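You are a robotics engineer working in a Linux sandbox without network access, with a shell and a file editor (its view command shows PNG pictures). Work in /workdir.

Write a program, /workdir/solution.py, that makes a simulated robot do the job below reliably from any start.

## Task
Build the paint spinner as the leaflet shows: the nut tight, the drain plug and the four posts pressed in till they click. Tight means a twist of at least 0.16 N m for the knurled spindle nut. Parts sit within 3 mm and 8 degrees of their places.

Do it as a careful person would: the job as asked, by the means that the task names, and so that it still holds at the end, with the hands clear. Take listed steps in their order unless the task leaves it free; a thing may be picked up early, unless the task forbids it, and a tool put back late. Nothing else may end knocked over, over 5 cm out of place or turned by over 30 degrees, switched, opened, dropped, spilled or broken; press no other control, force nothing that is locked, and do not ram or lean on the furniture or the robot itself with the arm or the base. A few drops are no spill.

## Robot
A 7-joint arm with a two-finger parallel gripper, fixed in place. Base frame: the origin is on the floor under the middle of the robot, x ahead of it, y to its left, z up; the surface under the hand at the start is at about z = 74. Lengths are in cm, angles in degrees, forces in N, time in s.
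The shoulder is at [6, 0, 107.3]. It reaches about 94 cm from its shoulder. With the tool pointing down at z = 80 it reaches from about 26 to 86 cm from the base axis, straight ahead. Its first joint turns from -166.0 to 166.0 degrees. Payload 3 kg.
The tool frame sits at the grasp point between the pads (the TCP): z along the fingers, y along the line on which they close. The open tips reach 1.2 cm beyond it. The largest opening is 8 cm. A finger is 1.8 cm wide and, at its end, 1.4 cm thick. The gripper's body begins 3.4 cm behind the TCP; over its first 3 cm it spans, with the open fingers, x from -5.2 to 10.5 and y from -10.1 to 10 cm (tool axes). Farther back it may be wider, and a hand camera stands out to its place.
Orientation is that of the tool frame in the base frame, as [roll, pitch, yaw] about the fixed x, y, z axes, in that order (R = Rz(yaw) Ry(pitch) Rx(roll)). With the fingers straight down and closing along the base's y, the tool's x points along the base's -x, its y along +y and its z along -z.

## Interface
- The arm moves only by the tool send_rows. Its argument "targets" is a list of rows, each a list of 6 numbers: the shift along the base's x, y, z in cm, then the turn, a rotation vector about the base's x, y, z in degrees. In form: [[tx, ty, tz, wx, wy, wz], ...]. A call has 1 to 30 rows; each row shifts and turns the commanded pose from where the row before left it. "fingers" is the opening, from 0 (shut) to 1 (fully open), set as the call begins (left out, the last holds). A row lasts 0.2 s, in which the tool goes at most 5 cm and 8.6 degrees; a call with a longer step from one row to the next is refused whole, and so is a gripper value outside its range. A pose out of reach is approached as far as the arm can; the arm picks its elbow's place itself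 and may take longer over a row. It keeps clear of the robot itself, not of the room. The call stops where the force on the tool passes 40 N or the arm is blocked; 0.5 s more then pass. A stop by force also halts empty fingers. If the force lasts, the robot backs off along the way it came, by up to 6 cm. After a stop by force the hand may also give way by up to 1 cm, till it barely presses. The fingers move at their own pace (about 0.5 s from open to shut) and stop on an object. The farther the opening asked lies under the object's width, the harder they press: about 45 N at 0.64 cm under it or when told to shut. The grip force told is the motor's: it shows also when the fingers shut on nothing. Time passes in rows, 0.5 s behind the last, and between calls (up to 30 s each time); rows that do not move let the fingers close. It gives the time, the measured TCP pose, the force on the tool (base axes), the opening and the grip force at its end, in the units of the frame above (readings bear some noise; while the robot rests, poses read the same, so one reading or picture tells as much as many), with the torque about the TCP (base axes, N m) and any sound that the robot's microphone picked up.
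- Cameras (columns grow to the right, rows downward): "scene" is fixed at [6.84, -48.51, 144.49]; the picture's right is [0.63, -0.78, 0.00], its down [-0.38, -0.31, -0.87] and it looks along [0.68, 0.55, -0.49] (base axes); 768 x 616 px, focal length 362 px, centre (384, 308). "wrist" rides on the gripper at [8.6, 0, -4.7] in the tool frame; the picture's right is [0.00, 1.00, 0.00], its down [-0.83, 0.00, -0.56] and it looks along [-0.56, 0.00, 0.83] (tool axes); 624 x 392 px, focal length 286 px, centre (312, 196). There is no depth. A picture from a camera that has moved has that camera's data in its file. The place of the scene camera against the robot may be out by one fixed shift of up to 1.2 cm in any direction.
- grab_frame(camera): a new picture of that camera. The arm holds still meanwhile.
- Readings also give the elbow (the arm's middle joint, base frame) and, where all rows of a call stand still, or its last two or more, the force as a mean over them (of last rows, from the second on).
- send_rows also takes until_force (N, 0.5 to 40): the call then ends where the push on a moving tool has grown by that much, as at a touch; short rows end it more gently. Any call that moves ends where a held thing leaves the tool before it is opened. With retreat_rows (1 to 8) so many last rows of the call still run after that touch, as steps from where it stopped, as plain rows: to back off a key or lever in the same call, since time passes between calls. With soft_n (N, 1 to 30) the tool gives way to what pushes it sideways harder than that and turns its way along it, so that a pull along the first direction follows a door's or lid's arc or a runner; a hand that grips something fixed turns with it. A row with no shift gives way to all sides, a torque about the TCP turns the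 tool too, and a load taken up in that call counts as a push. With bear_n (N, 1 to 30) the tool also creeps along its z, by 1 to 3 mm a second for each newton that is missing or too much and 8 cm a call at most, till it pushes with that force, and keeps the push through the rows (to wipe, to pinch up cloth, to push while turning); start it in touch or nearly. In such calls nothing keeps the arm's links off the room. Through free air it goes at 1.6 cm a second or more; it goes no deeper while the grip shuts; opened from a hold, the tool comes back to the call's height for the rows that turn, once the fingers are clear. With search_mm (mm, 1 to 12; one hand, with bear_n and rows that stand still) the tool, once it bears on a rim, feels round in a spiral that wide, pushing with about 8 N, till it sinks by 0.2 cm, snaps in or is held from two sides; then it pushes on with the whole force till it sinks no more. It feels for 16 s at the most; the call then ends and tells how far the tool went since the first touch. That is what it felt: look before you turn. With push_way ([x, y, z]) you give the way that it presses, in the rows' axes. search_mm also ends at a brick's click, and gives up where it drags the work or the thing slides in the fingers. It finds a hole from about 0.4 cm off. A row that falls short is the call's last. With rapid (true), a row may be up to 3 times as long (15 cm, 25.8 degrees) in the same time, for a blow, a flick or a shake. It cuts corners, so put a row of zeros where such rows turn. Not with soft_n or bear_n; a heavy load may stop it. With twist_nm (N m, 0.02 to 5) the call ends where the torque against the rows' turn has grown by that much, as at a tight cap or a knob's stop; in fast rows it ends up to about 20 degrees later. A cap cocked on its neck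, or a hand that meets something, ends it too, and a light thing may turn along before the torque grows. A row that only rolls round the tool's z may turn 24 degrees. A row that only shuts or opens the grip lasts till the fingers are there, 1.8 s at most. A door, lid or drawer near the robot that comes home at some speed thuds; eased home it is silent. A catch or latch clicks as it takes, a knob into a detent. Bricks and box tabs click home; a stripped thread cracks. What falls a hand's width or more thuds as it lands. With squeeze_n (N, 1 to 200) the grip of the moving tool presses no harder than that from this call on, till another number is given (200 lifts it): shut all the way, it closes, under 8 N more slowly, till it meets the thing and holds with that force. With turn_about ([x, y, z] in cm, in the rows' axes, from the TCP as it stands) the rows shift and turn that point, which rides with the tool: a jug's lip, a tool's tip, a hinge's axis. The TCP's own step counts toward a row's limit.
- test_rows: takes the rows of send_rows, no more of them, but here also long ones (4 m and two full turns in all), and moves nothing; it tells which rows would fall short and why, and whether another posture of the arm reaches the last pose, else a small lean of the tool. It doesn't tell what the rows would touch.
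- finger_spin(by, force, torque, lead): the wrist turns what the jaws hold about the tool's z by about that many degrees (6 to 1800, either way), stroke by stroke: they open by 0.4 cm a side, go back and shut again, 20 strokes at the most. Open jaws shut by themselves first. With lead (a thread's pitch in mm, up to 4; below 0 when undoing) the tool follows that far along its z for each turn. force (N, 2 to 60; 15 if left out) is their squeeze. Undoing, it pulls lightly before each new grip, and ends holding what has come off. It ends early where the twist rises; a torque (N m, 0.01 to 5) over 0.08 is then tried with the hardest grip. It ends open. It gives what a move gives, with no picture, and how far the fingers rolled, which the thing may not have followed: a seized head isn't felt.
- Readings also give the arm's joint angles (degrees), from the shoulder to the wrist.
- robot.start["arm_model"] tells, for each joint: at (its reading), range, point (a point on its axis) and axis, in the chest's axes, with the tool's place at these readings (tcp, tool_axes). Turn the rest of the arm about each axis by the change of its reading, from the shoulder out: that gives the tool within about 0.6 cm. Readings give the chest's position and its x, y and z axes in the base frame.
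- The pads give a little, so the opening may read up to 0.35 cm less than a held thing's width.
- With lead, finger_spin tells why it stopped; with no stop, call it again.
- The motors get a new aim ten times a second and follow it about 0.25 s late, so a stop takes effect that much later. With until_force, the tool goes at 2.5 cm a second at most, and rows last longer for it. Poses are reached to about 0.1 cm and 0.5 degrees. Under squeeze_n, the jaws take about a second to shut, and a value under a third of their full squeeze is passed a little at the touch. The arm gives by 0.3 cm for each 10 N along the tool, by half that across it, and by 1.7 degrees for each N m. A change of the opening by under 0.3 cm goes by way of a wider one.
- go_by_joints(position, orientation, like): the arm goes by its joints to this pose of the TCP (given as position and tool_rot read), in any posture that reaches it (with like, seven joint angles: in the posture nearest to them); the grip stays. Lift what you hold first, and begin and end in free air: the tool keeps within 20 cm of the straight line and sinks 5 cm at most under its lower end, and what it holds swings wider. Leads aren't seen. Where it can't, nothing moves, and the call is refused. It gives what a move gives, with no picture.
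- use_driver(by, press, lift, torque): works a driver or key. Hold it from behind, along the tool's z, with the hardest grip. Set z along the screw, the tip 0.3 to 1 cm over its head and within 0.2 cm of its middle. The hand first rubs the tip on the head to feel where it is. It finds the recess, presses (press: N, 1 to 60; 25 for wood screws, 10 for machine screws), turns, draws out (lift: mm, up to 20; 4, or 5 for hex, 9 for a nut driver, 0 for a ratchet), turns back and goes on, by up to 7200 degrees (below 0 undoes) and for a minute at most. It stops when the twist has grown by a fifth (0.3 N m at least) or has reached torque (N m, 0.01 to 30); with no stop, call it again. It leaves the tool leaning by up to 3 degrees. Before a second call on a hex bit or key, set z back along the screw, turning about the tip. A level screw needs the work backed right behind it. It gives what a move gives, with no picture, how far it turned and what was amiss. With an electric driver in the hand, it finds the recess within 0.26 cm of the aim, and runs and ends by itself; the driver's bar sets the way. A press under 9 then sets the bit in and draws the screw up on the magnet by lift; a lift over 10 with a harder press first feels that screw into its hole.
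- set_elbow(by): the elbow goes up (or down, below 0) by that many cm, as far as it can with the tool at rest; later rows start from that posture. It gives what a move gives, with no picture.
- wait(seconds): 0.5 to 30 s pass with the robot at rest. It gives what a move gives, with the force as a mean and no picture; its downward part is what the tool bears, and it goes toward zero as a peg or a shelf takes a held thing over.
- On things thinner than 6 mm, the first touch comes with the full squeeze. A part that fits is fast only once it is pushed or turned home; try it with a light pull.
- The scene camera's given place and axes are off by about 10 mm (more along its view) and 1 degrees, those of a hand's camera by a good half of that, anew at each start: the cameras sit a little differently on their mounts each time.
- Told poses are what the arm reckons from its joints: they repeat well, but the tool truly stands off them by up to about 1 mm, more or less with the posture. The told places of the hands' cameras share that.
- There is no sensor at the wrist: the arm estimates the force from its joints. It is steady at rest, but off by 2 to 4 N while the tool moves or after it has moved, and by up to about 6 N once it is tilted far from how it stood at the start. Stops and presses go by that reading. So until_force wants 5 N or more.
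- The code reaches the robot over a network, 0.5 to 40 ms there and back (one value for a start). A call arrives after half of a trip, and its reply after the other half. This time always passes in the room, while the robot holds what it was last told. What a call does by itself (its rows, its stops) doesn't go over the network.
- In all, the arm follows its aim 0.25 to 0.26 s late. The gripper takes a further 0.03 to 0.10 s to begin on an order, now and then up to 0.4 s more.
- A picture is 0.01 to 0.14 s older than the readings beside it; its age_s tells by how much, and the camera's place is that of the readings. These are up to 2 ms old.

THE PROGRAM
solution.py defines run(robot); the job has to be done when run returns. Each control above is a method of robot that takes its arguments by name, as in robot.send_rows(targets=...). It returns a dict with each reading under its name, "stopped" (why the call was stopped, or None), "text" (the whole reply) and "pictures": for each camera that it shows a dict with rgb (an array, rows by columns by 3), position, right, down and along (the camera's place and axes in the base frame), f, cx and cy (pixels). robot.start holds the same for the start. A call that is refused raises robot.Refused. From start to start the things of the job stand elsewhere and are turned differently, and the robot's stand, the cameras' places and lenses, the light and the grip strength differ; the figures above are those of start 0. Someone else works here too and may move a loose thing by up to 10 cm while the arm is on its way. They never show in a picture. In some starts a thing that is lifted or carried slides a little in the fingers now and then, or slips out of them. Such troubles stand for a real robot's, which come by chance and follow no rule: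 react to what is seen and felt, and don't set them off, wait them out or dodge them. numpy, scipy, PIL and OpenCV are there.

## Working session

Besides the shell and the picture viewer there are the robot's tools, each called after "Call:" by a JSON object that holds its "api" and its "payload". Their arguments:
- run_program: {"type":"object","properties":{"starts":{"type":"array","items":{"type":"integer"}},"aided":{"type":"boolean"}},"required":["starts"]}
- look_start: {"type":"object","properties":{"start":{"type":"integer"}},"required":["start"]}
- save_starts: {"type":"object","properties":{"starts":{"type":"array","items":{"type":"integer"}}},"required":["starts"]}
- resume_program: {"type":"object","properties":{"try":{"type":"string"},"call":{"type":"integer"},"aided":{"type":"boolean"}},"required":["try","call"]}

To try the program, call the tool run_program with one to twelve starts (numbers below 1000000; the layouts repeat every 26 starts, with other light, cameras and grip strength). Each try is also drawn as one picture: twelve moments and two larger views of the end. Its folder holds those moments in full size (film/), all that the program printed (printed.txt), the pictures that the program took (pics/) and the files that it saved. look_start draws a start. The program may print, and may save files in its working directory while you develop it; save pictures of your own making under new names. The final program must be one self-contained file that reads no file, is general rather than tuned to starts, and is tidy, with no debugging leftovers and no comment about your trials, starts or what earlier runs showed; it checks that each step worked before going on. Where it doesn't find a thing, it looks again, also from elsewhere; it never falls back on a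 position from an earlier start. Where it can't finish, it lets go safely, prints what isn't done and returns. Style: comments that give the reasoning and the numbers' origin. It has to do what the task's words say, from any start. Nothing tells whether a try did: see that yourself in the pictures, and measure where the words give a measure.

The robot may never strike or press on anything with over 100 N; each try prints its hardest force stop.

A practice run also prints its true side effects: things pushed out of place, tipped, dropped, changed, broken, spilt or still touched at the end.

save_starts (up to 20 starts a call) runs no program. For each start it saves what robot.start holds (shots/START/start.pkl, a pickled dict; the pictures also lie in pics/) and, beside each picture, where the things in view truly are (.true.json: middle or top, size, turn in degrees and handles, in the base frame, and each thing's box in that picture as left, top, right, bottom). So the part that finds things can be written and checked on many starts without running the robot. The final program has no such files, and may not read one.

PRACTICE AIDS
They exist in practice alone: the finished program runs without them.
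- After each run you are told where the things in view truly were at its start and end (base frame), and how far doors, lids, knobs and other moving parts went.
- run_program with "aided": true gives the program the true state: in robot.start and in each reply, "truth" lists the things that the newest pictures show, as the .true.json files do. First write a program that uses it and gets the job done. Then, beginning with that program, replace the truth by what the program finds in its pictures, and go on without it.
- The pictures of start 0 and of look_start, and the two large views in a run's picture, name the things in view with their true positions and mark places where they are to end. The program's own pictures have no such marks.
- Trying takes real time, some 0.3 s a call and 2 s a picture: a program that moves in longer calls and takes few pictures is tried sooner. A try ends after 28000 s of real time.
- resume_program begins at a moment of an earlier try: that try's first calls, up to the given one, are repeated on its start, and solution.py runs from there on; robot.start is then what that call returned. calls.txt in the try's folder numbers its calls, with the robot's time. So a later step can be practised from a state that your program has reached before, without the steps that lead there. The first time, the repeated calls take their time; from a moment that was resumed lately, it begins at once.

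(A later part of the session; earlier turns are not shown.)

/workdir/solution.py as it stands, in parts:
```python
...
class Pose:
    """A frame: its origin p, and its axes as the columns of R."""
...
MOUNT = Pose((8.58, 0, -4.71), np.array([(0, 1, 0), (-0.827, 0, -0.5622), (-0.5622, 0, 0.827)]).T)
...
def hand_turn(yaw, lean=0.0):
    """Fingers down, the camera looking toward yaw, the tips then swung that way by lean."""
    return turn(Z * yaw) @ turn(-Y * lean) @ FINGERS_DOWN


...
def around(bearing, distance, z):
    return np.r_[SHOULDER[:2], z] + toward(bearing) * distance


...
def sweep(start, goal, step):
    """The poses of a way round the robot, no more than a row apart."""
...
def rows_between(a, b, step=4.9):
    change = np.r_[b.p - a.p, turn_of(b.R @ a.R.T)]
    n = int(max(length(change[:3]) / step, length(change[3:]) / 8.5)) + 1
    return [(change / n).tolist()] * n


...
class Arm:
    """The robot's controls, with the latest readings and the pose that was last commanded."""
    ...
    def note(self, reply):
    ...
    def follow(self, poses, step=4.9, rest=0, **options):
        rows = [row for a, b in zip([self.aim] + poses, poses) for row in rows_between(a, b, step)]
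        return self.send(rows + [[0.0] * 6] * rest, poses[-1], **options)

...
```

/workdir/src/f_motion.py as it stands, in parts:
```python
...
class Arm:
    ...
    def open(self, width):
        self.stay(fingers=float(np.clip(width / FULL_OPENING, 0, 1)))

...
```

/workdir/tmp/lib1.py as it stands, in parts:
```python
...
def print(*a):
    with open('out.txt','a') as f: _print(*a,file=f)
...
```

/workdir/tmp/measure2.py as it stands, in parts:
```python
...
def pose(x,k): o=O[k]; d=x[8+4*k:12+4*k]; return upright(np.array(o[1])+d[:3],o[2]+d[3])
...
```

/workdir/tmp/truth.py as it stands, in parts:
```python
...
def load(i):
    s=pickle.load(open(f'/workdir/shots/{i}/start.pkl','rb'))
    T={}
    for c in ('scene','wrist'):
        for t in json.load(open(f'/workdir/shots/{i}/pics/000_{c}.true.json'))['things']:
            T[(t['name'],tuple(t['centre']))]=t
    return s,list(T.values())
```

```bash
cd /workdir && cat src/a_head.py src/b_shape.py src/c_parts.py
```

```text
"""Builds the paint spinner of the leaflet with a 7-joint arm and its hand camera.

Order (the leaflet's): bowl, drain plug, sleeve, bearing, shield, hub, red arm, yellow arm
across it, washer, nut, and each post into the arm of its own colour.

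Things are found by colour, then measured by laying the edges of their known shapes on the
edges in the pictures. The same fit tells how a part sits in the fingers and whether it has
come to sit at its place. Lengths are in cm, angles in degrees, forces in N.
"""
import cv2
import numpy as np
from scipy import ndimage
from scipy.spatial.transform import Rotation

X, Y, Z = np.eye(3)


# ---------------------------------------------------------------- geometry

def turn(vector):
    """The matrix of a rotation vector."""
    return cv2.Rodrigues(np.radians(np.asarray(vector, float)))[0]


def turn_of(matrix):
    return Rotation.from_matrix(matrix).as_rotvec(degrees=True)


def length(v):
    return np.linalg.norm(v, axis=-1)


def unit(v):
    v = np.asarray(v, float)
    return v / np.maximum(length(v), 1e-9)[..., None]


def heading(v):
    return np.degrees(np.arctan2(v[1], v[0]))


def toward(angle):
    return turn(Z * angle)[:, 0]


def wrap(angle, period=360):
    return (angle + period / 2) % period - period / 2


def angle_between(a, b):
    return np.degrees(np.arctan2(length(np.cross(a, b)), np.dot(a, b)))


def swing(a, b):
    """The smallest rotation that takes direction a to direction b."""
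    axis = np.cross(a, b)
    if length(axis) < 1e-9:
        axis = np.cross(a, X if abs(a[0]) < 0.9 else Y)
    return turn(unit(axis) * angle_between(a, b))


class Pose:
    """A frame: its origin p, and its axes as the columns of R."""

    def __init__(self, p=(0, 0, 0), R=np.eye(3)):
        self.p, self.R = np.array(p, float), np.array(R, float)

    def __matmul__(self, other):
        return Pose(self.out(other.p), self.R @ other.R)

    def out(self, points):
        return np.asarray(points) @ self.R.T + self.p

    def into(self, points):
        return (np.asarray(points) - self.p) @ self.R

    def inverse(self):
        return Pose(-self.p @ self.R, self.R.T)

    def shifted(self, by):
        return Pose(self.p + by, self.R)

    @property
    def axis(self):
        return self.R[:, 2]

    @property
    def tilt(self):
        return angle_between(self.axis, Z)

    @property
    def yaw(self):
        return heading(self.R[:, 0])


def upright(p, yaw=0.0):
    return Pose(p, turn(Z * yaw))


# ---------------------------------------------------------------- shapes

class Shape:
    """A solid made of drums and blocks less its bores, with the edges that a picture shows.

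    Its frame has z along the axis and the origin in the middle of the underside.
    """

    def __init__(self, spacing=0.15):
        self.spacing = spacing
        self.solids, self.bores, self.walls = [], [], []
        self.points, self.tangents = np.zeros((0, 3)), np.zeros((0, 3))
        self.weights = np.zeros(0)

    def edge(self, points, tangents, weight):
        if weight:
            self.points = np.vstack([self.points, points])
            self.tangents = np.vstack([self.tangents, np.broadcast_to(tangents, points.shape)])
            self.weights = np.r_[self.weights, np.full(len(points), float(weight))]
        return self

    def circle(self, r, z, weight=1, at=(0, 0)):
        a = np.linspace(0, 2 * np.pi, int(np.clip(2 * np.pi * r / self.spacing, 28, 120)), False)
        radial = np.c_[np.cos(a), np.sin(a), 0 * a]
        return self.edge(radial * r + [*at, z], np.cross(Z, radial), weight)

    def line(self, a, b, weight=1):
        a, b = np.array(a, float), np.array(b, float)
        n = int(np.clip(length(b - a) / self.spacing, 4, 50))
        return self.edge(a + np.outer((np.arange(n) + 1) / (n + 1), b - a), unit(b - a), weight)

    def rectangle(self, half, z, weight=1):
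        corners = [(half[0] * i, half[1] * j, z) for i, j in ((1, 1), (-1, 1), (-1, -1), (1, -1))]
        for k in range(4):
            self.line(corners[k - 1], corners[k], weight)
        return self

    def drum(self, r, z0, z1, low=0.5, top=1, wall=1, bevel=0.0):
        """A cylinder; low, top and wall say how much its rims and its outline count."""
        self.solids.append((r, z0, z1, (0, 0)))
        if wall:
            n = int(np.clip((z1 - z0) / self.spacing, 3, 30))
            self.walls.append((r, np.linspace(z0, z1, n + 2)[1:-1], wall))
        return self.circle(r - bevel, z0 + bevel, low).circle(r - bevel, z1 - bevel, top)

    def block(self, half, z0, z1, low=0.5, top=1, wall=1):
        self.solids.append((half, z0, z1, (0, 0)))
        for i, j in ((1, 1), (-1, 1), (-1, -1), (1, -1)):
            self.line((half[0] * i, half[1] * j, z0), (half[0] * i, half[1] * j, z1), wall)
        return self.rectangle(half, z0, low).rectangle(half, z1, top)

    def bore(self, size, z0, z1, at=(0, 0), top=1, low=0.5):
        """A round or square hole through the solids given so far."""
        self.bores.append(((size, z0 - 0.01, z1 + 0.01, at), len(self.solids)))
        if np.isscalar(size):
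            return self.circle(size, z1, top, at).circle(size, z0, low, at)
        return self.rectangle(size, z1, top).rectangle(size, z0, low)

    @staticmethod
    def prism_gap(prism, points):
        size, z0, z1, at = prism
        x, y, z = points[..., 0] - at[0], points[..., 1] - at[1], points[..., 2]
        if np.isscalar(size):
            side = np.sqrt(x * x + y * y) - size
        else:
            side = np.maximum(abs(x) - size[0], abs(y) - size[1])
        return side, np.maximum(z0 - z, z - z1)

    def gap(self, points):
        """About how far the points are from the solid; below 0 inside it."""
        best = np.full(points.shape[:-1], np.inf)
        for k, solid in enumerate(self.solids):
            gap = np.maximum(*self.prism_gap(solid, points))
            for bore, count in self.bores:
                if k < count:
                    gap = np.maximum(gap, -self.prism_gap(bore, points)[0])
            best = np.minimum(best, gap)
        return best

    @property
    def height(self):
        return max(solid[2] for solid in self.solids)

    @property
    def radius(self):
        return max(np.linalg.norm(solid[0]) for solid in self.solids)

    def hides(self, points, eye, margin=-0.07):
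        """Which points the solid hides from the eye (all in the shape's frame)."""
        way = unit(eye - points)
        ball = np.hypot(self.radius, self.height / 2) + max(margin, 0)
        offset = Z * self.height / 2 - points
        along = np.sum(offset * way, -1)
        chord = np.sqrt(np.maximum(ball ** 2 - np.sum(offset ** 2, -1) + along ** 2, 0))
        first, last = np.maximum(along - chord, 0), np.minimum(along + chord, length(eye - points))
        hidden = last > first
        if hidden.any():
            share = np.linspace(0, 1, int(np.clip(ball * 12, 24, 90))) ** 1.5
            steps = first[hidden, None] + (last - first)[hidden, None] * share
            probes = points[hidden, None] + way[hidden, None] * steps[..., None]
            hidden[hidden] = self.gap(probes.astype(np.float32)).min(1) < margin
        return hidden

    def outline(self, eye):
        """The edge points that the eye sees, with their tangents and weights."""
        points, tangents, weights = [self.points], [self.tangents], [self.weights]
        for r, heights, weight in self.walls:
            if length(eye[:2]) > r * 1.2:
                spread = np.degrees(np.arccos(r / length(eye[:2])))
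                for side in (-spread, spread):
                    points.append(toward(heading(eye) + side) * r + np.outer(heights, Z))
                    tangents.append(np.tile(Z, (len(heights), 1)))
                    weights.append(np.full(len(heights), float(wall_share(eye) * weight)))
        points, tangents, weights = np.vstack(points), np.vstack(tangents), np.hstack(weights)
        seen = ~self.hides(points, eye)
        return points[seen], tangents[seen], weights[seen]


def wall_share(eye):
    """A wall seen almost end on covers few pixels, and counts for less."""
    return min(1.0, 1.5 * length(eye[:2]) / length(eye))


# The parts' sizes were measured in close pictures.
TABLE = 74.0
ARM_HOLE = 8.0      # from an arm's middle to each post's hole
DRAIN_HOLE = 9.4    # from the bowl's middle to its drain
BOWL_FLOOR = 0.4
HUB_FLANGE = 1.6


def pin(r, height, peg_r, peg):
    return Shape(0.1).drum(peg_r, 0, peg, 0.3, 0, 0.3).drum(r, peg, height, 1, 1, 1, bevel=0.04)


def spinner_arm():
    shape = Shape().block((9.5, 1.4), 0, 0.8).bore((0.95, 0.95), 0, 0.8)
    for x in (-ARM_HOLE, ARM_HOLE):
        shape.bore(0.35, 0, 0.8, (x, 0), low=0)
    return shape


def post_rack():
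    shape = Shape().block((12.9, 1.4), 0, 1.6, low=0.3)
    for x in (-10.9, -5.45, 0, 5.45, 10.9):
        shape.bore(0.35 if x else 0.55, 0, 1.6, (x, 0), low=0)
    return shape


SHAPES = {
    "foot": Shape().drum(8, 0, 2, 0.3, 1, 0.5).drum(1.5, 2, 6, 0.3).drum(0.5, 6, 13.4, 0, 0)
                   .drum(0.4, 13.4, 14.9, 0, 0.5, bevel=0.04),
    "bowl": Shape().drum(12, 0, 5).bore(11.7, 0, 5, low=0).drum(11.8, 0, BOWL_FLOOR, 0, 0, 0)
                   .drum(1.95, BOWL_FLOOR, 4, 0).bore(1.55, 0, 4, low=0),
    "drain": Shape().drum(0.9, -0.3, 0, 0, 1, 0).circle(0.55, 0, 0.3),
    "plug": pin(0.8, 2.7, 0.5, 0.5),
    "sleeve": Shape().drum(1.1, 0, 1.5).bore(0.55, 0, 1.5, low=0),
    "bearing": Shape().drum(1.5, 0, 1, 0.3, 0.5).bore(0.55, 0, 1, low=0).circle(1.25, 1).circle(0.8, 1),
    "shield": Shape().drum(2.7, 0, 0.9).drum(1.8, 0.9, 1.3, 0, 0.3, 0).bore(0.55, 0, 1.3, low=0),
    "hub": Shape().drum(1.9, 0, HUB_FLANGE, 0.3).block((0.9, 0.9), HUB_FLANGE, 3.15)
                  .bore(0.55, 0, 3.15, low=0),
    "red arm": spinner_arm(),
    "yellow arm": spinner_arm(),
    "washer": Shape().drum(1.4, 0, 0.2, 0.3, 1, 0).bore(0.55, 0, 0.2, low=0.3),
    "nut": Shape().drum(1.4, 0, 1.4, bevel=0.04).bore(0.41, 0, 1.4, low=0),
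    "red post": pin(0.75, 4.1, 0.3, 0.7),
    "yellow post": pin(0.75, 3.3, 0.3, 0.7),
    "rack": post_rack(),
}
```

```bash
cd /workdir && cat src/d_fit.py src/f_motion.py tmp/collect_main.py
```

```text
# ---------------------------------------------------------------- pictures

# The hand camera's told place in the tool frame; its axes are right, down and along.
MOUNT = Pose((8.58, 0, -4.71), np.array([(0, 1, 0), (-0.827, 0, -0.5622), (-0.5622, 0, 0.827)]).T)


class Lens:
    """How the camera truly differs from what it is told to be."""

    def __init__(self):
        self.values = np.zeros(8)  # shift (3), turn (3), focal length and barrel, in per cent

    def correct(self, told):
        return told @ Pose(self.values[:3], turn(self.values[3:6]))


class View:
    """A picture and where it was taken from."""

    def __init__(self, picture, lens, opening=None):
        self.rgb = np.asarray(picture["rgb"], np.uint8)
        axes = np.array([picture[key] for key in ("right", "down", "along")], float).T
        self.told = Pose(picture["position"], Rotation.from_matrix(axes).as_matrix())
        self.tool = self.told @ MOUNT.inverse()
        self.f, self.centre = picture["f"], np.array([picture["cx"], picture["cy"]]) - 0.5
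        self.lens, self.opening = lens, opening
        self.smooth = cv2.GaussianBlur(self.rgb.astype(np.float32), (0, 0), 0.7)
        self.screens = []  # (shape, pose) of things that may stand in the line of sight

    @property
    def camera(self):
        return self.lens.correct(self.told)

    def pixels(self, points):
        q = self.camera.into(points)
        flat = q[..., :2] / np.maximum(q[..., 2:], 0.5)
        zoom, barrel = self.lens.values[6:] / 100
        spread = np.minimum(np.sum(flat ** 2, -1, keepdims=True), 2.5)
        return self.centre + self.f * flat * (1 + zoom + barrel * spread)

    def ray(self, pixel):
        flat = (np.asarray(pixel, float) - self.centre) / self.f
        zoom, barrel = self.lens.values[6:] / 100
        flat = flat / (1 + zoom + barrel * np.sum(flat ** 2, -1, keepdims=True))
        return unit(np.concatenate([flat, np.ones_like(flat[..., :1])], -1)) @ self.camera.R.T

    def on_level(self, pixel, z):
        """Where the pixels' rays meet the height z."""
        ray, eye = self.ray(pixel), self.camera.p
        return eye + ray * ((z - eye[2]) / np.minimum(ray[..., 2:], -0.02))

    def shows(self, points, border=4):
        """Which points lie in the picture, and not behind a finger."""
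        points = np.atleast_2d(points)
        pixels = self.pixels(points)
        size = np.array(self.rgb.shape[1::-1])
        seen = np.all((pixels > border) & (pixels < size - 1 - border), -1)
        seen &= self.camera.into(points)[:, 2] > 2
        at = np.round(pixels[seen]).astype(int)
        seen[seen] = ~self.fingers()[at[:, 1], at[:, 0]]
        return seen

    def fingers(self):
        """The pixels that the fingers cover."""
        mask = np.zeros(self.rgb.shape[:2], np.uint8)
        if self.opening is not None:
            for side in (-1, 1):
                corners = [(x, side * (self.opening / 2 + y), z) for x in (-1.0, 1.0)
                           for y, z in ((0, 1.15), (1.5, 1.15), (0, -3), (2.6, -3))]
                hull = cv2.convexHull(np.round(self.pixels(self.tool.out(corners))).astype(np.int32))
                cv2.fillConvexPoly(mask, hull, 1)
                cv2.polylines(mask, [hull], True, 1, 3)
        return mask > 0

    def colours(self, pixels):
        grid = np.asarray(pixels, np.float32)
        return cv2.remap(self.smooth, grid, None, cv2.INTER_LINEAR, borderMode=cv2.BORDER_REPLICATE)

    def contrast(self, pixels, normals, offsets):
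        """How sharply the colour changes across the normals, as a share of the brightness."""
        probes = pixels[:, None] + normals[:, None] * offsets[None, :, None]
        step = normals[:, None] * 0.75
        ahead, behind = self.colours(probes + step), self.colours(probes - step)
        level = (ahead + behind).mean((1, 2))[:, None] / 2 + 25
        return length(ahead - behind) / level

    def outline(self, shape, pose):
        """The shape's visible edge points (own frame), their pixels, normals and weights."""
        eye = self.camera.p
        points, tangents, weights = shape.outline(pose.into(eye))
        world = pose.out(points)
        seen = self.shows(world)
        for screen, place in self.screens:
            if screen is not shape and seen.any():
                seen[seen] = ~screen.hides(place.into(world[seen]), place.into(eye), 0.0)
        points, tangents, weights = points[seen], tangents[seen], weights[seen]
        pixels = self.pixels(world[seen])
        along = unit(self.pixels(pose.out(points + 0.01 * tangents)) - pixels)
        return points, pixels, along[:, ::-1] * [1, -1], weights

    def match(self, shape, pose, reach):
        """Pairs the shape's edge points with the picture's edges within reach (pixels)."""
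        points, pixels, normals, weights = self.outline(shape, pose)
        if not len(points):
            return points, pixels, normals, weights, weights
        offsets = np.arange(-reach - 0.5, reach + 0.6, 0.5)
        c = self.contrast(pixels, normals, offsets)
        left, mid, right = c[:, :-2], c[:, 1:-1], c[:, 2:]
        clear = np.clip((mid - FAINT_EDGE) / (CLEAR_EDGE - FAINT_EDGE), 0, 1)
        merit = ((mid >= left) & (mid > right)) * (clear + mid) * np.exp(-(offsets[1:-1] / reach) ** 2)
        row, best = np.arange(len(points)), merit.argmax(1)
        left, mid, right = left[row, best], mid[row, best], right[row, best]
        fine = np.clip(0.25 * (right - left) / np.maximum(2 * mid - left - right, 1e-6), -0.25, 0.25)
        found = pixels + normals * (offsets[best + 1] + fine)[:, None]
        return points, found, normals, weights * clear[row, best] * (merit[row, best] > 0), weights


FAINT_EDGE, CLEAR_EDGE = 0.025, 0.10  # contrast of the pictures' grain, and of a plain edge


def solve(residuals, start, spread, scale, rounds=3):
    """Robust Gauss-Newton. The values are drawn to 0 with the given standard deviations."""
    values, free = np.array(start, float), np.flatnonzero(np.asarray(spread) > 0)
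    prior = np.diag(1 / np.asarray(spread, float)[free] ** 2)
    for _ in range(rounds):
        r, w = residuals(values)
        J = np.array([(residuals(values + 1e-3 * np.eye(len(values))[k])[0] - r) / 1e-3 for k in free])
        w = w / (1 + (r / scale) ** 2) ** 2
        values[free] -= np.linalg.solve((J * w) @ J.T + prior, (J * w) @ r + prior @ values[free])
    return values


# ---------------------------------------------------------------- the arm

# From the arm model: the shoulder, the two links, and the wrist's place behind and beside the TCP.
SHOULDER = np.array([6.0, 0.0, 107.3])
UPPER_ARM, FOREARM, FOREARM_BEND = 32.66, 39.28, 12.1
WRIST_BACK, WRIST_SIDE = 20.7, 8.8
FINGERS_DOWN = np.diag([-1.0, 1.0, -1.0])
FULL_OPENING = 8.0
TIP = 1.17  # how far the fingertips reach beyond the TCP, as felt on the table


def hand_turn(yaw, lean=0.0):
    """Fingers down, the camera looking toward yaw, the tips then swung that way by lean."""
    return turn(Z * yaw) @ turn(-Y * lean) @ FINGERS_DOWN


def bearing_of(point):
    return heading(np.asarray(point)[:2] - SHOULDER[:2])


def range_of(point):
    return length(np.asarray(point)[..., :2] - SHOULDER[:2])


def around(bearing, distance, z):
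    return np.r_[SHOULDER[:2], z] + toward(bearing) * distance


def posture(tool):
    """With the elbow up: the wrist's distance from the shoulder, and the last two joints."""
    knuckle = tool.p - WRIST_BACK * tool.axis - SHOULDER
    outward = swing(-Z, tool.axis) @ toward(heading(knuckle))
    angles = np.radians(np.arange(-100, 101, 4))
    side = np.outer(np.cos(angles), outward) + np.outer(np.sin(angles), np.cross(tool.axis, outward))
    wrist = knuckle - WRIST_SIDE * side
    span = length(wrist)
    cosine = (FOREARM ** 2 + span ** 2 - UPPER_ARM ** 2) / (2 * FOREARM * span)
    slope = np.arcsin(wrist[:, 2] / span) - np.arccos(np.clip(cosine, -1, 1)) - np.radians(FOREARM_BEND)
    forearm = unit(wrist * [1, 1, 0]) * np.cos(slope)[:, None] + np.outer(np.sin(slope), Z)
    # The sixth joint's axis has to be square to the forearm.
    k = np.argmin(abs(np.sum(np.cross(tool.axis, side) * forearm, 1)) + 0.03 * abs(angles))
    sixth = np.degrees(np.arctan2(forearm[k] @ side[k], forearm[k] @ tool.axis))
    seventh = np.degrees(np.arctan2(side[k] @ tool.R[:, 1], -side[k] @ tool.R[:, 0]))
    return span[k], sixth, wrap(seventh + 45) - 45


def reachable(tool):
    """Inside the joints' ranges, with a margin that is wider where the model is less sure."""
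    span, sixth, seventh = posture(tool)
    margin = 12 + min(10, angle_between(tool.axis, -Z) / 2)
    return 24 < span < UPPER_ARM + FOREARM - 0.25 and sixth > -22 and abs(seventh + 45) < 164 - margin


def to_polar(tool):
    """Bearing, range, height, lean (2) and roll: the values in which ways are drawn straight.

    That keeps a way within reach, and the roll on the side that the last joint allows.
    """
    bearing = bearing_of(tool.p)
    local = turn(-Z * bearing) @ tool.R
    lean = swing(-Z, local[:, 2])
    roll = heading(-(lean.T @ local)[:, 0])
    seventh = posture(tool)[2]
    return np.r_[bearing, range_of(tool.p), tool.p[2], turn_of(lean)[:2], wrap(roll + seventh) - seventh]


def from_polar(v):
    return Pose(around(*v[:3]), turn(Z * v[0]) @ turn([v[3], v[4], 0]) @ hand_turn(v[5]))


def sweep(start, goal, step):
    """The poses of a way round the robot, no more than a row apart."""
    a, b = to_polar(start), to_polar(goal)
    d = b - a
    distance = length(np.array([np.radians(d[0]) * max(a[1], b[1]), d[1], d[2]]))
    n = int(max(distance / step, (abs(d[0] + d[5]) + length(d[3:5])) / 7.5)) + 1
    return [from_polar(a + d * (k + 1) / n) for k in range(n)]


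def rows_between(a, b, step=4.9):
    change = np.r_[b.p - a.p, turn_of(b.R @ a.R.T)]
    n = int(max(length(change[:3]) / step, length(change[3:]) / 8.5)) + 1
    return [(change / n).tolist()] * n


class Setback(Exception):
    """A step has not worked, and may be tried again."""


class Arm:
    """The robot's controls, with the latest readings and the pose that was last commanded."""

    def __init__(self, robot):
        self.robot, self.lens, self.heard = robot, Lens(), ""
        self.note(robot.start)
        self.aim = self.pose

    def note(self, reply):
        self.reply = reply
        self.pose = Pose(reply["position"],
                         Rotation.from_euler("xyz", reply["tool_rot"], degrees=True).as_matrix())
        self.opening = reply["grip_width"]
        self.force = np.array(reply.get("mean force", reply["force"]), float)
        self.stopped = reply["stopped"] or ""
        self.heard += " " + str(reply.get("heard", ""))

    def send(self, rows, goal, **options):
        """Runs the rows that lead to the goal; tells whether they ran to their end."""
        for k in range(0, len(rows), 30):
            self.note(self.robot.send_rows(targets=rows[k:k + 30], **options))
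            if self.stopped:
                break
        arrived = not self.stopped and self.near(goal, 0.5, 2.5)
        self.aim = goal if arrived else self.pose
        return arrived

    def near(self, goal, distance, angle):
        return length(goal.p - self.pose.p) < distance and length(turn_of(goal.R @ self.pose.R.T)) < angle

    def follow(self, poses, step=4.9, rest=0, **options):
        rows = [row for a, b in zip([self.aim] + poses, poses) for row in rows_between(a, b, step)]
        return self.send(rows + [[0.0] * 6] * rest, poses[-1], **options)

    def stay(self, rows=2, **options):
        return self.send([[0.0] * 6] * rows, self.aim, **options)

    def open(self, width):
        self.stay(fingers=float(np.clip(width / FULL_OPENING, 0, 1)))

    def look(self):
        return View(self.robot.grab_frame(camera="wrist")["pictures"]["wrist"], self.lens, self.opening)


def viewpoint(point, yaw, lean, distance, ahead=0.0):
    """The tool pose that shows the point at that distance, ahead degrees toward the fingers."""
    R = hand_turn(yaw, lean)
    sight = hand_turn(yaw, lean + ahead) @ MOUNT.axis
    return Pose(np.asarray(point) - sight * distance - R @ MOUNT.p, R)


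import json
def run(robot):
    arm=Arm(robot); log=[]; T={}; out=open('out.txt','w')
    def truth(o):
        for t in o.get('truth',[]): T[(t['name'],tuple(np.round(t['centre'][:2])) if 'post' in t['name'] else 0)]=t
    truth(robot.start)
    def go(P,**k):
        ok=arm.follow(sweep(arm.aim,P,4.5),rest=1,**k)
        print(ok,np.round(P.p-arm.pose.p,2),np.round(turn_of(P.R@arm.pose.R.T),1),np.round(posture(P)),arm.reply['joint angles'][-3:],arm.stopped,file=out,flush=True)
    def snap(tag):
        o=robot.grab_frame(camera='wrist'); c=o['pictures']['wrist']; truth(o)
        log.append(dict(tag=tag,opening=arm.opening,truth=o['truth'],force=arm.reply['finger_force'],position=list(map(float,c['position']))))
    def ring(bs,r,h,lean,w,tag):
        for b in bs:
            R=hand_turn(b,lean); go(Pose(around(b,r,74+h)-R@MOUNT.p,R),fingers=w); snap(tag)
    bs=list(np.arange(-70,111,30))
    if bearing_of(arm.pose.p)>20: bs=bs[::-1]
    ring(bs,27,33,0,0,'r1')
    B=[bearing_of(t['centre']) for t in T.values()]
    lo,hi=min(B)-6,max(B)+3; n=int((hi-lo)/20)+2
    b2=np.linspace(lo,hi,n)
    if bs[-1]>0: b2=b2[::-1]
    ring(b2,62,26,-12,1,'r2')
    ring(((b2[1:]+b2[:-1])/2)[::-1],44,26,-12,1,'r3')
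    for t in sorted(T.values(),key=lambda t:bearing_of(t['centre'])*(-1 if bs[-1]>0 else 1)):
        n=t['name']; P=np.array(t['centre']); b=bearing_of(P)
        if n=='leaflet' or 'bowl' in n: continue
        if 'foot' in n:
            for y in (-80,0,80):
                V=viewpoint([*P[:2],86],b+y,0,15); go(Pose([*arm.aim.p[:2],max(93,arm.aim.p[2])],arm.aim.R)); go(V,fingers=1); snap(n)
            continue
        if not(t['tilt']>0 or any(k in n for k in('washer','hub')) or (int(P[0]*10)%4==0)): continue
        for y in (-50,50):
            d=22 if 'arm' in n else 17
            for lean in (-10,0,10,20):
                V=viewpoint(P,b+y,lean,d)
                if reachable(V): break
            else:
                V=viewpoint(P,b+y*.5,10,d+3)
            foot=[q for q in T.values() if 'foot' in q['name']][0]
            if length(V.p[:2]-foot['centre'][:2])<14 or V.p[2]<81: V.p[2]=max(V.p[2],87 if length(V.p[:2]-foot['centre'][:2])>8 else 91)
            go(Pose([*arm.aim.p[:2],93],arm.aim.R)); go(Pose([*V.p[:2],93],V.R)); go(V,fingers=1); snap(n)
    json.dump(log,open('log.json','w'))
```

```bash
cd /workdir && head -50 runs/013_start24/out.txt && head -20 runs/013_start24/calls.txt | cut -c1-400 && python -c "
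import pickle
s=pickle.load(open('shots/24/start.pkl','rb'))
for k,v in s.items():
    if k not in('pictures','text','truth'): print(k,v)
print({k:v for k,v in s['pictures']['scene'].items() if k!='rgb'})
"
```

```text
True [0.04 0.04 0.06] [-0.1  0.1 -0.1] [31. 54.  0.] [-3.0, 54.4, 2.4] 
True [-0.06  0.09  0.08] [-0. -0. -0.] [31. 54.  0.] [-10.7, 55.1, 8.4] 
True [-0.08  0.03  0.06] [-0.1 -0.1 -0.1] [31. 54.  0.] [-17.6, 56.5, 13.9] 
True [-0.03  0.03  0.06] [-0.3 -0.1 -0.2] [31. 54.  0.] [-25.3, 59.0, 20.0] 
True [-0.03  0.07  0.04] [-0.3 -0.   0. ] [31. 54.  0.] [-32.3, 62.5, 25.8] 
True [0.03 0.01 0.04] [-0.1 -0.   0. ] [31. 54.  0.] [-39.2, 67.0, 31.7] 
True [ 0.02 -0.05  0.03] [-0.1  0.3 -0.1] [31. 54.  0.] [-45.3, 72.0, 36.6] 
True [-0.05 -0.01 -0.11] [ 0.2 -0.2 -0.2] [66. 75.  0.] [-45.7, 86.9, 21.1] 
True [-0.04 -0.02  0.01] [-0.1  0.   0.1] [66. 75.  0.] [-48.8, 88.1, 22.4] 
True [ 0.02 -0.02  0.03] [-0.  -0.2 -0.2] [66. 75.  0.] [-50.3, 89.1, 22.7] 
False [-5.14  8.72  0.05] [-0.1  0.3  8.1] [66. 75.  0.] [-75.3, 102.9, 28.7] 
False [-1.999e+01  2.427e+01 -2.000e-02] [-0.1  0.2 26.1] [66. 75.  0.] [-76.7, 103.9, 29.1] 
True [ 0.02  0.   -0.  ] [-0.2  0.1  0.2] [48. 57.  0.] [-69.9, 97.9, 45.3] 
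True [ 0.   -0.04 -0.02] [ 0.  -0.3  0.3] [48. 57.  0.] [-70.1, 98.9, 45.4] 
True [ 0.07 -0.05 -0.  ] [ 0.  -0.2  0.2] [48. 57.  0.] [-70.8, 99.6, 45.7] 
True [ 0.05 -0.04 -0.02] [-0.4 -0.   0.1] [48. 57.  0.] [-71.3, 100.1, 45.7] 
True [ 0.06 -0.01 -0.02] [-0.3 -0.   0.1] [48. 57.  0.] [-71.7, 99.6, 45.6] 
True [ 0.04 -0.09  0.  ] [-0.   0.1  0.2] [64. 67. 43.] [-71.4, 92.6, 78.5] 
True [ 0.03 -0.08 -0.02] [-0.   0.1  0.1] [64. 58. 43.] [-73.4, 83.8, 77.6] 
True [ 0.07 -0.06 -0.03] [-0.1  0.2  0.1] [64. 67. 43.] [-67.7, 90.2, 77.8] 
True [ 0.03 -0.03  0.04] [-0.  -0.3  0. ] [ 64.  67. -43.] [-79.1, 98.4, -17.8] 
True [ 0.03 -0.05 -0.  ] [ 0.  -0.4  0. ] [ 64.  58. -43.] [-84.3, 91.9, -16.5] 
True [ 0.08  0.01 -0.03] [-0.  -0.3  0. ] [ 64.  67. -43.] [-78.7, 98.2, -17.7] 
True [ 0.03 -0.03  0.01] [-0.  -0.1  0.3] [61. 62. 43.] [-68.0, 89.3, 81.5] 
True [ 0.02 -0.01  0.02] [-0.  -0.1  0.2] [60. 54. 43.] [-72.9, 83.6, 81.3] 
True [ 0.02 -0.04 -0.04] [-0.  -0.1  0.2] [61. 62. 43.] [-67.4, 88.8, 81.3] 
True [0.05 0.07 0.03] [ 0.1 -0.1  0. ] [ 61.  62. -43.] [-79.2, 98.1, -13.4] 
True [ 0.13  0.07 -0.  ] [ 0.1 -0.1  0.1] [ 60.  54. -43.] [-83.9, 92.5, -12.3] 
True [ 0.11  0.02 -0.04] [-0.  -0.   0.1] [ 61.  62. -43.] [-79.4, 98.3, -13.2] 
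True [0.17 0.06 0.  ] [-0.1  0.   0.2] [34. 45. 38.] [-66.6, 83.4, 95.1] 
True [ 0.19  0.04 -0.03] [-0.1  0.   0.1] [33. 30. 34.] [-78.8, 76.0, 95.8] 
True [ 0.15  0.04 -0.05] [-0.1  0.   0.1] [34. 45. 38.] [-66.4, 83.3, 95.0] 
True [ 0.12  0.09 -0.03] [ 0.  -0.1  0.1] [ 34.  45. -38.] [-74.7, 98.1, 5.3] 
True [ 0.17  0.11 -0.01] [ 0.1 -0.1  0.2] [ 33.  30. -34.] [-87.2, 92.0, 6.6] 
True [ 0.14  0.06 -0.05] [ 0.1 -0.1  0.2] [ 34.  45. -38.] [-74.8, 98.5, 5.5] 
True [ 0.11  0.07 -0.02] [-0.4  0.1  0.1] [57. 59. 45.] [-66.8, 86.4, 85.3] 
True [ 0.18  0.05 -0.04] [-0.4  0.1  0.1] [57. 55. 45.] [-68.5, 83.6, 85.2] 
True [ 0.15  0.08 -0.03] [-0.4  0.1  0.1] [57. 59. 45.] [-67.2, 86.7, 85.4] 
True [0.18 0.06 0.  ] [-0.1  0.1  0.1] [ 57.  59. -45.] [-78.4, 97.0, -11.3] 
True [ 0.14  0.1  -0.05] [-0.1  0.1  0.2] [ 57.  55. -45.] [-80.1, 94.4, -10.8] 
True [ 0.16  0.08 -0.01] [-0.1  0.1  0.2] [ 57.  59. -45.] [-78.6, 97.3, -11.3] 
True [0.14 0.07 0.01] [-0.3  0.   0.1] [63. 58. 80.] [-73.7, 85.7, 111.1] 
True [0.15 0.08 0.01] [-0.3  0.   0. ] [63. 58. 80.] [-73.7, 85.7, 111.1] 
True [ 0.15  0.09 -0.01] [-0.4 -0.2  0.1] [63. 58.  0.] [-77.6, 88.8, 31.6] 
True [ 0.15  0.09 -0.01] [-0.4 -0.2  0.2] [63. 58.  0.] [-77.6, 88.8, 31.7] 
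True [ 0.27 -0.03  0.06] [ 0.1 -0.4  0.2] [ 63.  58. -80.] [-79.8, 90.8, -47.7] 
True [ 0.26 -0.02  0.05] [ 0.1 -0.4  0.3] [ 63.  57. -80.] [-80.0, 90.2, -47.5] 
True [ 0.28  0.03 -0.02] [-0.2  0.2  0.4] [48. 51. 43.] [-66.4, 83.5, 90.0] 
True [ 0.29 -0.    0.05] [-0.1 -0.1  0.2] [48. 42. 39.] [-73.2, 78.3, 90.2] 
True [ 0.25  0.04 -0.04] [-0.1 -0.1  0.2] [48. 51. 43.] [-66.4, 83.9, 90.0] 
1 4.2 s send_rows
2 4.3 s grab_frame
3 6.0 s send_rows
4 6.0 s grab_frame
5 7.8 s send_rows
6 7.8 s grab_frame
7 9.5 s send_rows
8 9.6 s grab_frame
9 11.3 s send_rows
10 11.3 s grab_frame
11 13.2 s send_rows
12 13.3 s grab_frame
13 15.0 s send_rows
14 15.0 s grab_frame
15 19.7 s send_rows
16 19.8 s grab_frame
17 22.3 s send_rows
18 22.3 s grab_frame
19 24.0 s send_rows
20 24.1 s grab_frame
stopped None
clock 0.0
position [22.0, 37.26, 102.25]
tool_rot [180.0, 0.0, 179.9]
force [0.0, 0.0, 0.0]
torque [0.0, 0.0, 0.0]
grip_width 8.0
finger_force 0.1
joint angles [65.4, -21.2, 1.3, 148.7, 0.6, 52.5, 66.3]
elbow [4.29, -3.31, 139.71]
chest position [0.01, -0.01, 107.31]
chest axes [[1.0, -0.0004, 0.0], [0.0004, 1.0, 0.0], [0.0, 0.0, 1.0]]
arm_model {'at': [65.42, -21.24, 1.35, 148.67, 0.63, 52.55, 66.33], 'range': [[-164.0, 164.0], [-99.0, 99.0], [-164.0, 164.0], [6.0, 174.0], [-164.0, 164.0], [-33.0, 179.0], [-209.0, 119.0]], 'point': [[6.0, 0.0, 0.0], [6.0, 0.0, 0.0], [1.24, -10.41, 29.45], [4.26, -3.34, 32.44], [18.45, 29.21, 15.65], [18.45, 29.21, 15.65], [21.98, 37.27, 4.95]], 'axis': [[0.0, 0.0, 1.0], [-0.9094, 0.4159, 0.0], [-0.1507, -0.3294, 0.9321], [-0.9183, 0.3959, -0.0085], [0.3191, 0.7271, -0.6078], [-0.9157, 0.402, 0.0002], [0.0, 0.0004, -1.0]], 'slides': [False, False, False, False, False, False, False], 'tcp': [21.98, 37.28, -5.05], 'tool_axes': [[-1.0, 0.0006, 0.0], [0.0006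, 1.0, 0.0004], [0.0, 0.0004, -1.0]]}
{'position': array([ 39.69,  63.89, 127.36]), 'right': array([-0.9641,  0.2657,  0.    ]), 'down': array([ 0.2405,  0.8727, -0.4249]), 'along': array([-0.1129, -0.4096, -0.9053]), 'f': 269.6, 'cx': 384.0, 'cy': 308.0, 'age_s': 0.05}
```

```bash
cd /workdir && cat > tmp/probe_main.py <<'EOF'
def run(robot):
    arm=Arm(robot); out=open('out.txt','w')
    def say(*a): print(*a,file=out,flush=True)
    def go(P,**k):
        poses=sweep(arm.aim,P,4.5)
        rows=[row for a, b in zip([arm.aim] + poses, poses) for row in rows_between(a, b)]
        t=robot.test_rows(targets=rows[:30])
        ok=arm.follow(poses,rest=1,**k)
        say(ok,np.round(P.p,1),arm.reply['joint angles'],arm.reply['elbow'],arm.reply['clock'])
        if not ok: say('   TEST',t['text'][:600]); say('   REPLY',arm.reply['text'][:900])
    def ring(bs,r,h,lean,fix):
        for b in bs:
            R=hand_turn(b,lean); go(Pose(around(b,r,74+h)-R@MOUNT.p,R))
            if fix:
                arm.note(robot.set_elbow(by=20)); say('   elbow',np.round(arm.pose.p-arm.aim.p,2),arm.reply['joint angles'],arm.reply['elbow'],arm.reply['clock'],arm.stopped)
    ring([110,50,-10,-70],27,33,0,0)
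    ring([-20,20,50,70,90],62,26,-12,0)
    arm.note(robot.set_elbow(by=20)); say('   elbow',arm.reply['text'])
    ring([50,70,90,110],62,26,-12,1)
    ring([110,50,-10,-70],27,33,0,1)
    ring([-70,-10,50,70,90],70,33,0,1)
EOF
cat src/[a-f]_*.py tmp/probe_main.py > solution.py
```

```text
(no output)
```

Call:
{"api": "run_program", "payload": {"starts": [24], "aided": true}}

```text
start 24: the program ran to its end; ended at 66 s after 58 calls; force stops 0; side effects: none; picture: runs/014_start24/film.png
truly, at the start (base frame, cm): splash bowl middle [56.4, 59.6, 76.5], turned 120.0 degrees; spacer sleeve middle [82.2, -10.3, 74.7], turned 91.0 degrees; ball bearing middle [44.8, 0.2, 74.5], turned -149.0 degrees; paint shield middle [53.8, -10.8, 74.6], turned 157.0 degrees; spinner hub middle [71.9, -3.2, 75.6], turned -103.0 degrees; wide washer middle [74.4, -12.2, 74.1], turned -109.0 degrees; red spinner arm middle [69.2, 10.1, 75.8], turned 3.0 degrees; yellow spinner arm middle [69.5, 4.0, 75.8], turned -8.0 degrees; drain plug middle [53.4, 10.6, 75.3], turned -143.0 degrees; red canvas post middle [46.8, 27.0, 76.0], turned 128.0 degrees; red canvas post middle [52.4, 26.9, 76.0], turned -16.0 degrees; yellow canvas post middle [43.1, 27.3, 75.6], turned -83.0 degrees; yellow canvas post middle [81.3, 11.8, 75.6], turned 67.0 degrees; knurled spindle nut middle [82.7, -2.2, 74.7], turned -53.0 degrees
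truly, at the end (base frame, cm): splash bowl middle [56.4, 59.6, 76.5], turned 120.0 degrees; spacer sleeve middle [82.2, -10.3, 74.7], turned 91.0 degrees; ball bearing middle [44.8, 0.2, 74.5], turned -149.0 degrees; paint shield middle [53.8, -10.8, 74.6], turned 157.0 degrees; spinner hub middle [71.9, -3.2, 75.6], turned -103.0 degrees; wide washer middle [74.4, -12.2, 74.1], turned -109.0 degrees; red spinner arm middle [69.2, 10.1, 75.8], turned 3.0 degrees; yellow spinner arm middle [69.5, 4.0, 75.8], turned -8.0 degrees; drain plug middle [53.4, 10.6, 75.3], turned -143.0 degrees; red canvas post middle [46.8, 27.0, 76.0], turned 128.0 degrees; red canvas post middle [52.4, 26.9, 76.0], turned -16.0 degrees; yellow canvas post middle [43.1, 27.3, 75.6], turned -83.0 degrees; yellow canvas post middle [81.3, 11.8, 75.6], turned 67.0 degrees; knurled spindle nut middle [82.7, -2.2, 74.7], turned -53.0 degrees
```

```bash
cd /workdir && cat runs/014_start24/out.txt | cut -c1-400
```

```text
True [ -6.2  33.4 102.3] [114.8, -31.2, -5.1, 156.7, -2.9, 54.4, 1.9] [10.61, -8.2, 138.6] 4.2
True [ 28.9  27.3 102.3] [76.2, -34.3, -26.2, 156.2, -17.3, 56.6, 13.8] [6.8, -12.2, 137.6] 6.8
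True [ 41.   -6.2 102.3] [35.9, -42.7, -44.8, 154.8, -32.6, 62.6, 26.1] [-4.5, -14.69, 134.5] 9.4
True [ 18.2 -33.4 102.3] [-10.2, -54.7, -56.2, 153.1, -45.2, 71.8, 36.5] [-17.99, -2.6, 129.31] 11.9
True [ 71.2 -23.7  93.6] [123.2, -58.9, -119.8, 72.5, -45.5, 86.7, 21.5] [28.0, -20.5, 120.11] 16.0
True [71.2 23.7 93.6] [160.9, -62.6, -113.9, 72.3, -51.0, 89.1, 23.1] [36.39, -2.6, 118.8] 19.8
False [50.6 53.2 93.6] [163.7, -78.6, -92.9, 70.7, -72.5, 101.6, 28.7] [38.11, -0.81, 113.08] 21.0
   TEST would fall short: row 3, 4, 5, 6, 7, 8, 9 (row 3: joint 1 at its end (1 is at the shoulder); short by 4.2 cm and 4.0 degrees; another posture of the arm reaches the last pose)
   REPLY clock: 21.0
position: [68.11, 30.88, 93.62]
tool_rot: [179.9, -12.0, -153.7]
force: [1.3, 0.5, 0.6]
torque: [0.01, 0.27, 0.04]
grip_width: 8.0
finger_force: 0.1
joint angles: [163.7, -78.6, -92.9, 70.7, -72.5, 101.6, 28.7]
elbow: [38.11, -0.81, 113.08]
out of reach, approached as far as the arm can: row 3 (row 3: joint 1 at its end (1 is at the shoulder); short by 4.2 cm and 4.0 degrees)
joints allow a turn about the tool's z of: [90.0, -230.0]
chest position: [0.01, -0.01, 107.31]
chest axes: [[1.0, 0.0, 0.0], [0.0, 1.0, 0.0], [0.0, 0.0, 1.0]]
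False [29.7 65.2 93.6] [163.9, -78.6, -93.0, 70.7, -72.4, 101.6, 28.8] [38.09, -0.7, 113.11] 21.9
   TEST would fall short: row 1, 2, 3, 4, 5, 6, 7, 8, 9, 11 (row 1: joint 1 at its end (1 is at the shoulder); short by 4.2 cm and 4.0 degrees; another posture of the arm reaches the last pose)
   REPLY clock: 21.9
position: [67.99, 31.06, 93.6]
tool_rot: [179.9, -12.1, -153.7]
force: [0.9, -0.2, 0.4]
torque: [0.06, 0.22, 0.14]
grip_width: 8.0
finger_force: 0.1
joint angles: [163.9, -78.6, -93.0, 70.7, -72.4, 101.6, 28.8]
elbow: [38.09, -0.7, 113.11]
out of reach, approached as far as the arm can: row 1 (row 1: joint 1 at its end (1 is at the shoulder); short by 4.2 cm and 4.0 degrees)
joints allow a turn about the tool's z of: [90.0, -230.0]
chest position: [0.01, -0.01, 107.31]
chest axes: [[1.0, 0.0, 0.0], [0.0, 1.0, 0.0], [0.0, 0.0, 1.0]]
False [ 6.  69.4 93.6] [163.7, -80.3, -90.7, 72.3, -74.8, 102.3, 29.5] [38.19, -0.8, 112.5] 23.5
   TEST would fall short: row 1, 2, 3, 4, 5, 6, 7, 8, 9, 10, 11, 13, 15 (row 1: joint 1 at its end (1 is at the shoulder); short by 3.3 cm and 3.0 degrees; another posture of the arm reaches the last pose)
   REPLY clock: 23.5
position: [67.27, 31.91, 93.61]
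tool_rot: [179.9, -11.6, -152.6]
force: [0.4, -0.5, -0.2]
torque: [0.11, 0.27, -0.02]
grip_width: 8.0
finger_force: 0.0
joint angles: [163.7, -80.3, -90.7, 72.3, -74.8, 102.3, 29.5]
elbow: [38.19, -0.8, 112.5]
out of reach, approached as far as the arm can: row 1 (row 1: joint 1 at its end (1 is at the shoulder); short by 3.3 cm and 3.0 degrees)
joints allow a turn about the tool's z of: [90.0, -230.0]
chest position: [0.02, -0.01, 107.31]
chest axes: [[1.0, 0.0, -0.0001], [0.0, 1.0, 0.0], [0.0001, 0.0, 1.0]]
   elbow clock: 24.3
position: [67.27, 31.88, 93.6]
tool_rot: [179.9, -11.6, -152.6]
force: [0.5, -0.1, 0.0]
torque: [0.12, 0.24, -0.04]
grip_width: 8.0
finger_force: 0.0
joint angles: [163.7, -80.3, -90.7, 72.3, -74.8, 102.4, 29.5]
elbow: [38.19, -0.8, 112.5]
out of reach, approached as far as the arm can: row 1
chest position: [0.01, -0.01, 107.31]
chest axes: [[1.0, 0.0, 0.0], [0.0, 1.0, 0.0], [0.0, 0.0, 1.0]]
False [50.6 53.2 93.6] [163.7, -78.9, -92.3, 72.4, -73.1, 101.3, 29.3] [38.11, -0.8, 113.0] 25.1
   TEST would fall short: row 1, 2, 3, 4, 5, 6, 7 (row 1: joint 1 at its end (1 is at the shoulder); short by 3.8 cm and 3.0 degrees; another posture of the arm reaches the last pose)
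   REPLY clock: 25.1
position: [67.26, 31.88, 93.61]
tool_rot: [179.9, -11.6, -152.6]
force: [0.3, -0.5, 0.6]
torque: [0.03, 0.24, -0.07]
grip_width: 8.0
finger_force: 0.1
joint angles: [163.7, -78.9, -92.3, 72.4, -73.1, 101.3, 29.3]
elbow: [38.11, -0.8, 113.0]
out of reach, approached as far as the arm can: row 1 (row 1: joint 1 at its end (1 is at the shoulder); short by 3.8 cm and 3.0 degrees)
joints allow a turn about the tool's z of: [90.0, -230.0]
chest position: [0.01, -0.01, 107.31]
chest axes: [[1.0, 0.0, 0.0], [0.0, 1.0, 0.0], [0.0, 0.0, 1.0]]
   elbow [ 0.01 -0.01 -0.01] [163.7, -79.0, -92.3, 72.5, -73.1, 101.2, 29.3] [38.11, -0.8, 113.0] 25.9 
False [29.7 65.2 93.6] [163.7, -81.7, -88.8, 73.4, -76.4, 103.0, 30.4] [38.3, -0.89, 112.0] 26.6
   TEST would fall short: row 1, 2, 3, 4, 5, 6, 7, 8, 9, 10, 11, 12 (row 1: joint 1 at its end (1 is at the shoulder); short by 3.3 cm and 3.0 degrees; another posture of the arm reaches the last pose)
   REPLY clock: 26.6
position: [66.67, 32.64, 93.67]
tool_rot: [179.5, -11.2, -152.0]
force: [0.3, -0.5, -0.3]
torque: [0.06, 0.12, -0.02]
grip_width: 8.0
finger_force: 0.1
joint angles: [163.7, -81.7, -88.8, 73.4, -76.4, 103.0, 30.4]
elbow: [38.3, -0.89, 112.0]
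out of reach, approached as far as the arm can: row 1 (row 1: joint 1 at its end (1 is at the shoulder); short by 3.3 cm and 3.0 degrees)
joints allow a turn about the tool's z of: [90.0, -240.0]
chest position: [0.01, -0.01, 107.31]
chest axes: [[1.0, 0.0, 0.0], [0.0, 1.0, 0.0], [0.0, 0.0, 1.0]]
   elbow [-0.01  0.03 -0.04] [163.7, -80.4, -90.4, 73.5, -74.7, 101.8, 30.1] [38.22, -0.9, 112.5] 27.5 
False [ 6.  69.4 93.6] [163.8, -79.1, -92.0, 73.6, -73.0, 100.7, 30.0] [38.1, -0.82, 113.0] 28.3
   TEST would fall short: row 1, 2, 3, 4, 5, 6, 7, 8, 9, 10, 12, 13, 15, 16, 17 (row 1: joint 1 at its end (1 is at the shoulder); short by 4.2 cm and 4.0 degrees; another posture of the arm reaches the last pose)
   REPLY clock: 28.3
position: [66.59, 32.82, 93.65]
tool_rot: [179.5, -11.2, -152.0]
force: [-0.9, -0.9, -0.8]
torque: [-0.11, 0.04, 0.04]
grip_width: 8.0
finger_force: 0.0
joint angles: [163.8, -79.1, -92.0, 73.6, -73.0, 100.7, 30.0]
elbow: [38.1, -0.82, 113.0]
out of reach, approached as far as the arm can: row 1 (row 1: joint 1 at its end (1 is at the shoulder); short by 4.2 cm and 4.0 degrees)
joints allow a turn about the tool's z of: [90.0, -240.0]
chest position: [0.01, -0.01, 107.31]
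chest axes: [[1.0, 0.0, 0.0], [0.0, 1.0, 0.0], [0.0, 0.0, 1.0]]
   elbow [-0.01  0.   -0.01] [163.8, -79.1, -91.9, 73.6, -73.0, 100.7, 30.0] [38.1, -0.82, 113.0] 29.1 
False [-17.7  65.2  93.6] [163.6, -79.1, -91.9, 74.0, -73.0, 100.7, 29.8] [38.1, -0.82, 113.0] 29.9
   TEST would fall short: row 1, 2, 3, 4, 5, 6, 7, 9, 12, 15 (row 1: joint 1 at its end (1 is at the shoulder); short by 4.3 cm and 4.0 degrees; another posture of the arm reaches the last pose)
   REPLY clock: 29.9
position: [66.43, 32.87, 93.65]
tool_rot: [179.5, -11.2, -151.6]
force: [1.2, -0.9, 0.4]
torque: [0.06, 0.31, 0.03]
grip_width: 8.0
finger_force: 0.0
joint angles: [163.6, -79.1, -91.9, 74.0, -73.0, 100.7, 29.8]
elbow: [38.1, -0.82, 113.0]
out of reach, approached as far as the arm can: row 1 (row 1: joint 1 at its end (1 is at the shoulder); short by 4.3 cm and 4.0 degrees)
joints allow a turn about the tool's z of: [90.0, -240.0]
chest position: [0.01, -0.01, 107.31]
chest axes: [[1.0, 0.0, 0.0], [0.0, 1.0, 0.0], [0.0, 0.0, 1.0]]
   elbow [-0.01  0.02  0.  ] [163.7, -79.1, -91.9, 74.0, -73.0, 100.7, 29.8] [38.1, -0.82, 113.0] 30.7 
False [ -6.2  33.4 102.3] [163.7, -76.4, -92.7, 82.0, -70.5, 98.0, 32.6] [37.89, -0.7, 114.4] 31.7
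   TEST would fall short: row 2, 4, 7 (row 2: joint 1 at its end (1 is at the shoulder); short by 2.2 cm and 2.0 degrees; another posture of the arm reaches the last pose)
   REPLY clock: 31.7
position: [61.56, 36.85, 94.19]
tool_rot: [179.9, -10.3, -146.9]
force: [0.2, 0.4, 0.5]
torque: [-0.06, 0.16, 0.12]
grip_width: 8.0
finger_force: 0.1
joint angles: [163.7, -76.4, -92.7, 82.0, -70.5, 98.0, 32.6]
elbow: [37.89, -0.7, 114.4]
out of reach, approached as far as the arm can: row 2 (row 2: joint 1 at its end (1 is at the shoulder); short by 2.2 cm and 2.0 degrees)
joints allow a turn about the tool's z of: [80.0, -240.0]
chest position: [0.01, -0.01, 107.31]
chest axes: [[1.0, 0.0001, 0.0], [-0.0001, 1.0, 0.0], [0.0, 0.0, 1.0]]
   elbow [ 0.05 -0.02 -0.01] [163.7, -76.4, -92.6, 81.9, -70.5, 98.0, 32.6] [37.88, -0.69, 114.29] 32.5 
True [ 28.9  27.3 102.3] [126.7, -80.9, -63.3, 150.2, -62.1, 94.5, 50.2] [30.2, -20.2, 115.9] 35.0
   elbow [0.09 0.   0.04] [91.6, -40.2, -41.2, 155.1, -28.7, 60.7, 22.8] [11.91, -15.5, 135.39] 36.8 
True [ 41.   -6.2 102.3] [46.8, -51.4, -53.9, 153.3, -42.0, 69.5, 33.6] [-4.0, -20.38, 130.8] 39.3
   elbow [ 0.06 -0.03  0.03] [4.9, -31.9, -15.1, 156.3, -9.3, 55.2, 7.5] [-3.7, -3.0, 138.3] 41.0 
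True [ 18.2 -33.4 102.3] [-35.5, -36.9, -34.1, 155.7, -23.2, 58.3, 18.9] [-7.7, 4.1, 136.7] 43.6
   elbow [ 0.07 -0.02  0.  ] [-52.1, -32.4, -17.9, 156.4, -11.5, 55.3, 9.4] [-2.3, 6.6, 138.22] 44.8 
True [ 32.9 -73.8 102.3] [-63.2, 57.0, -17.1, 38.8, 14.3, 85.6, -3.8] [17.7, -28.6, 117.9] 47.8
   elbow [ 0.04  0.01 -0.04] [-63.2, 56.9, -17.1, 38.8, 14.3, 85.6, -3.8] [17.7, -28.6, 117.9] 48.6 
True [ 83.4 -13.6 102.3] [-8.6, 56.3, -3.7, 38.5, 3.4, 85.2, -0.9] [36.42, -5.21, 117.98] 53.3
   elbow [ 0.02 -0.1   0.04] [-8.7, 56.3, -3.7, 38.5, 3.5, 85.2, -0.9] [36.42, -5.21, 117.98] 54.1 
True [ 56.5  60.2 102.3] [46.3, 56.3, 9.0, 38.9, -7.4, 85.2, 2.0] [26.3, 23.19, 118.1] 58.7
   elbow [ 0.05 -0.06  0.01] [46.3, 56.3, 9.0, 38.8, -7.4, 85.2, 2.1] [26.3, 23.19, 118.1] 59.5 
True [ 32.9  73.8 102.3] [64.7, 56.5, 13.1, 38.9, -10.7, 85.5, 2.7] [17.5, 28.6, 118.0] 61.8
   elbow [ 0.08 -0.07  0.01] [64.7, 56.6, 13.1, 38.6, -10.7, 85.6, 2.7] [17.5, 28.68, 118.01] 62.6 
True [  6.   78.6 102.3] [83.1, 56.3, 16.9, 39.8, -13.9, 85.3, 3.7] [7.29, 30.71, 118.29] 64.9
   elbow [ 0.09 -0.13  0.01] [83.1, 56.3, 16.9, 39.8, -13.9, 85.3, 3.7] [7.3, 30.71, 118.2] 65.7 
```

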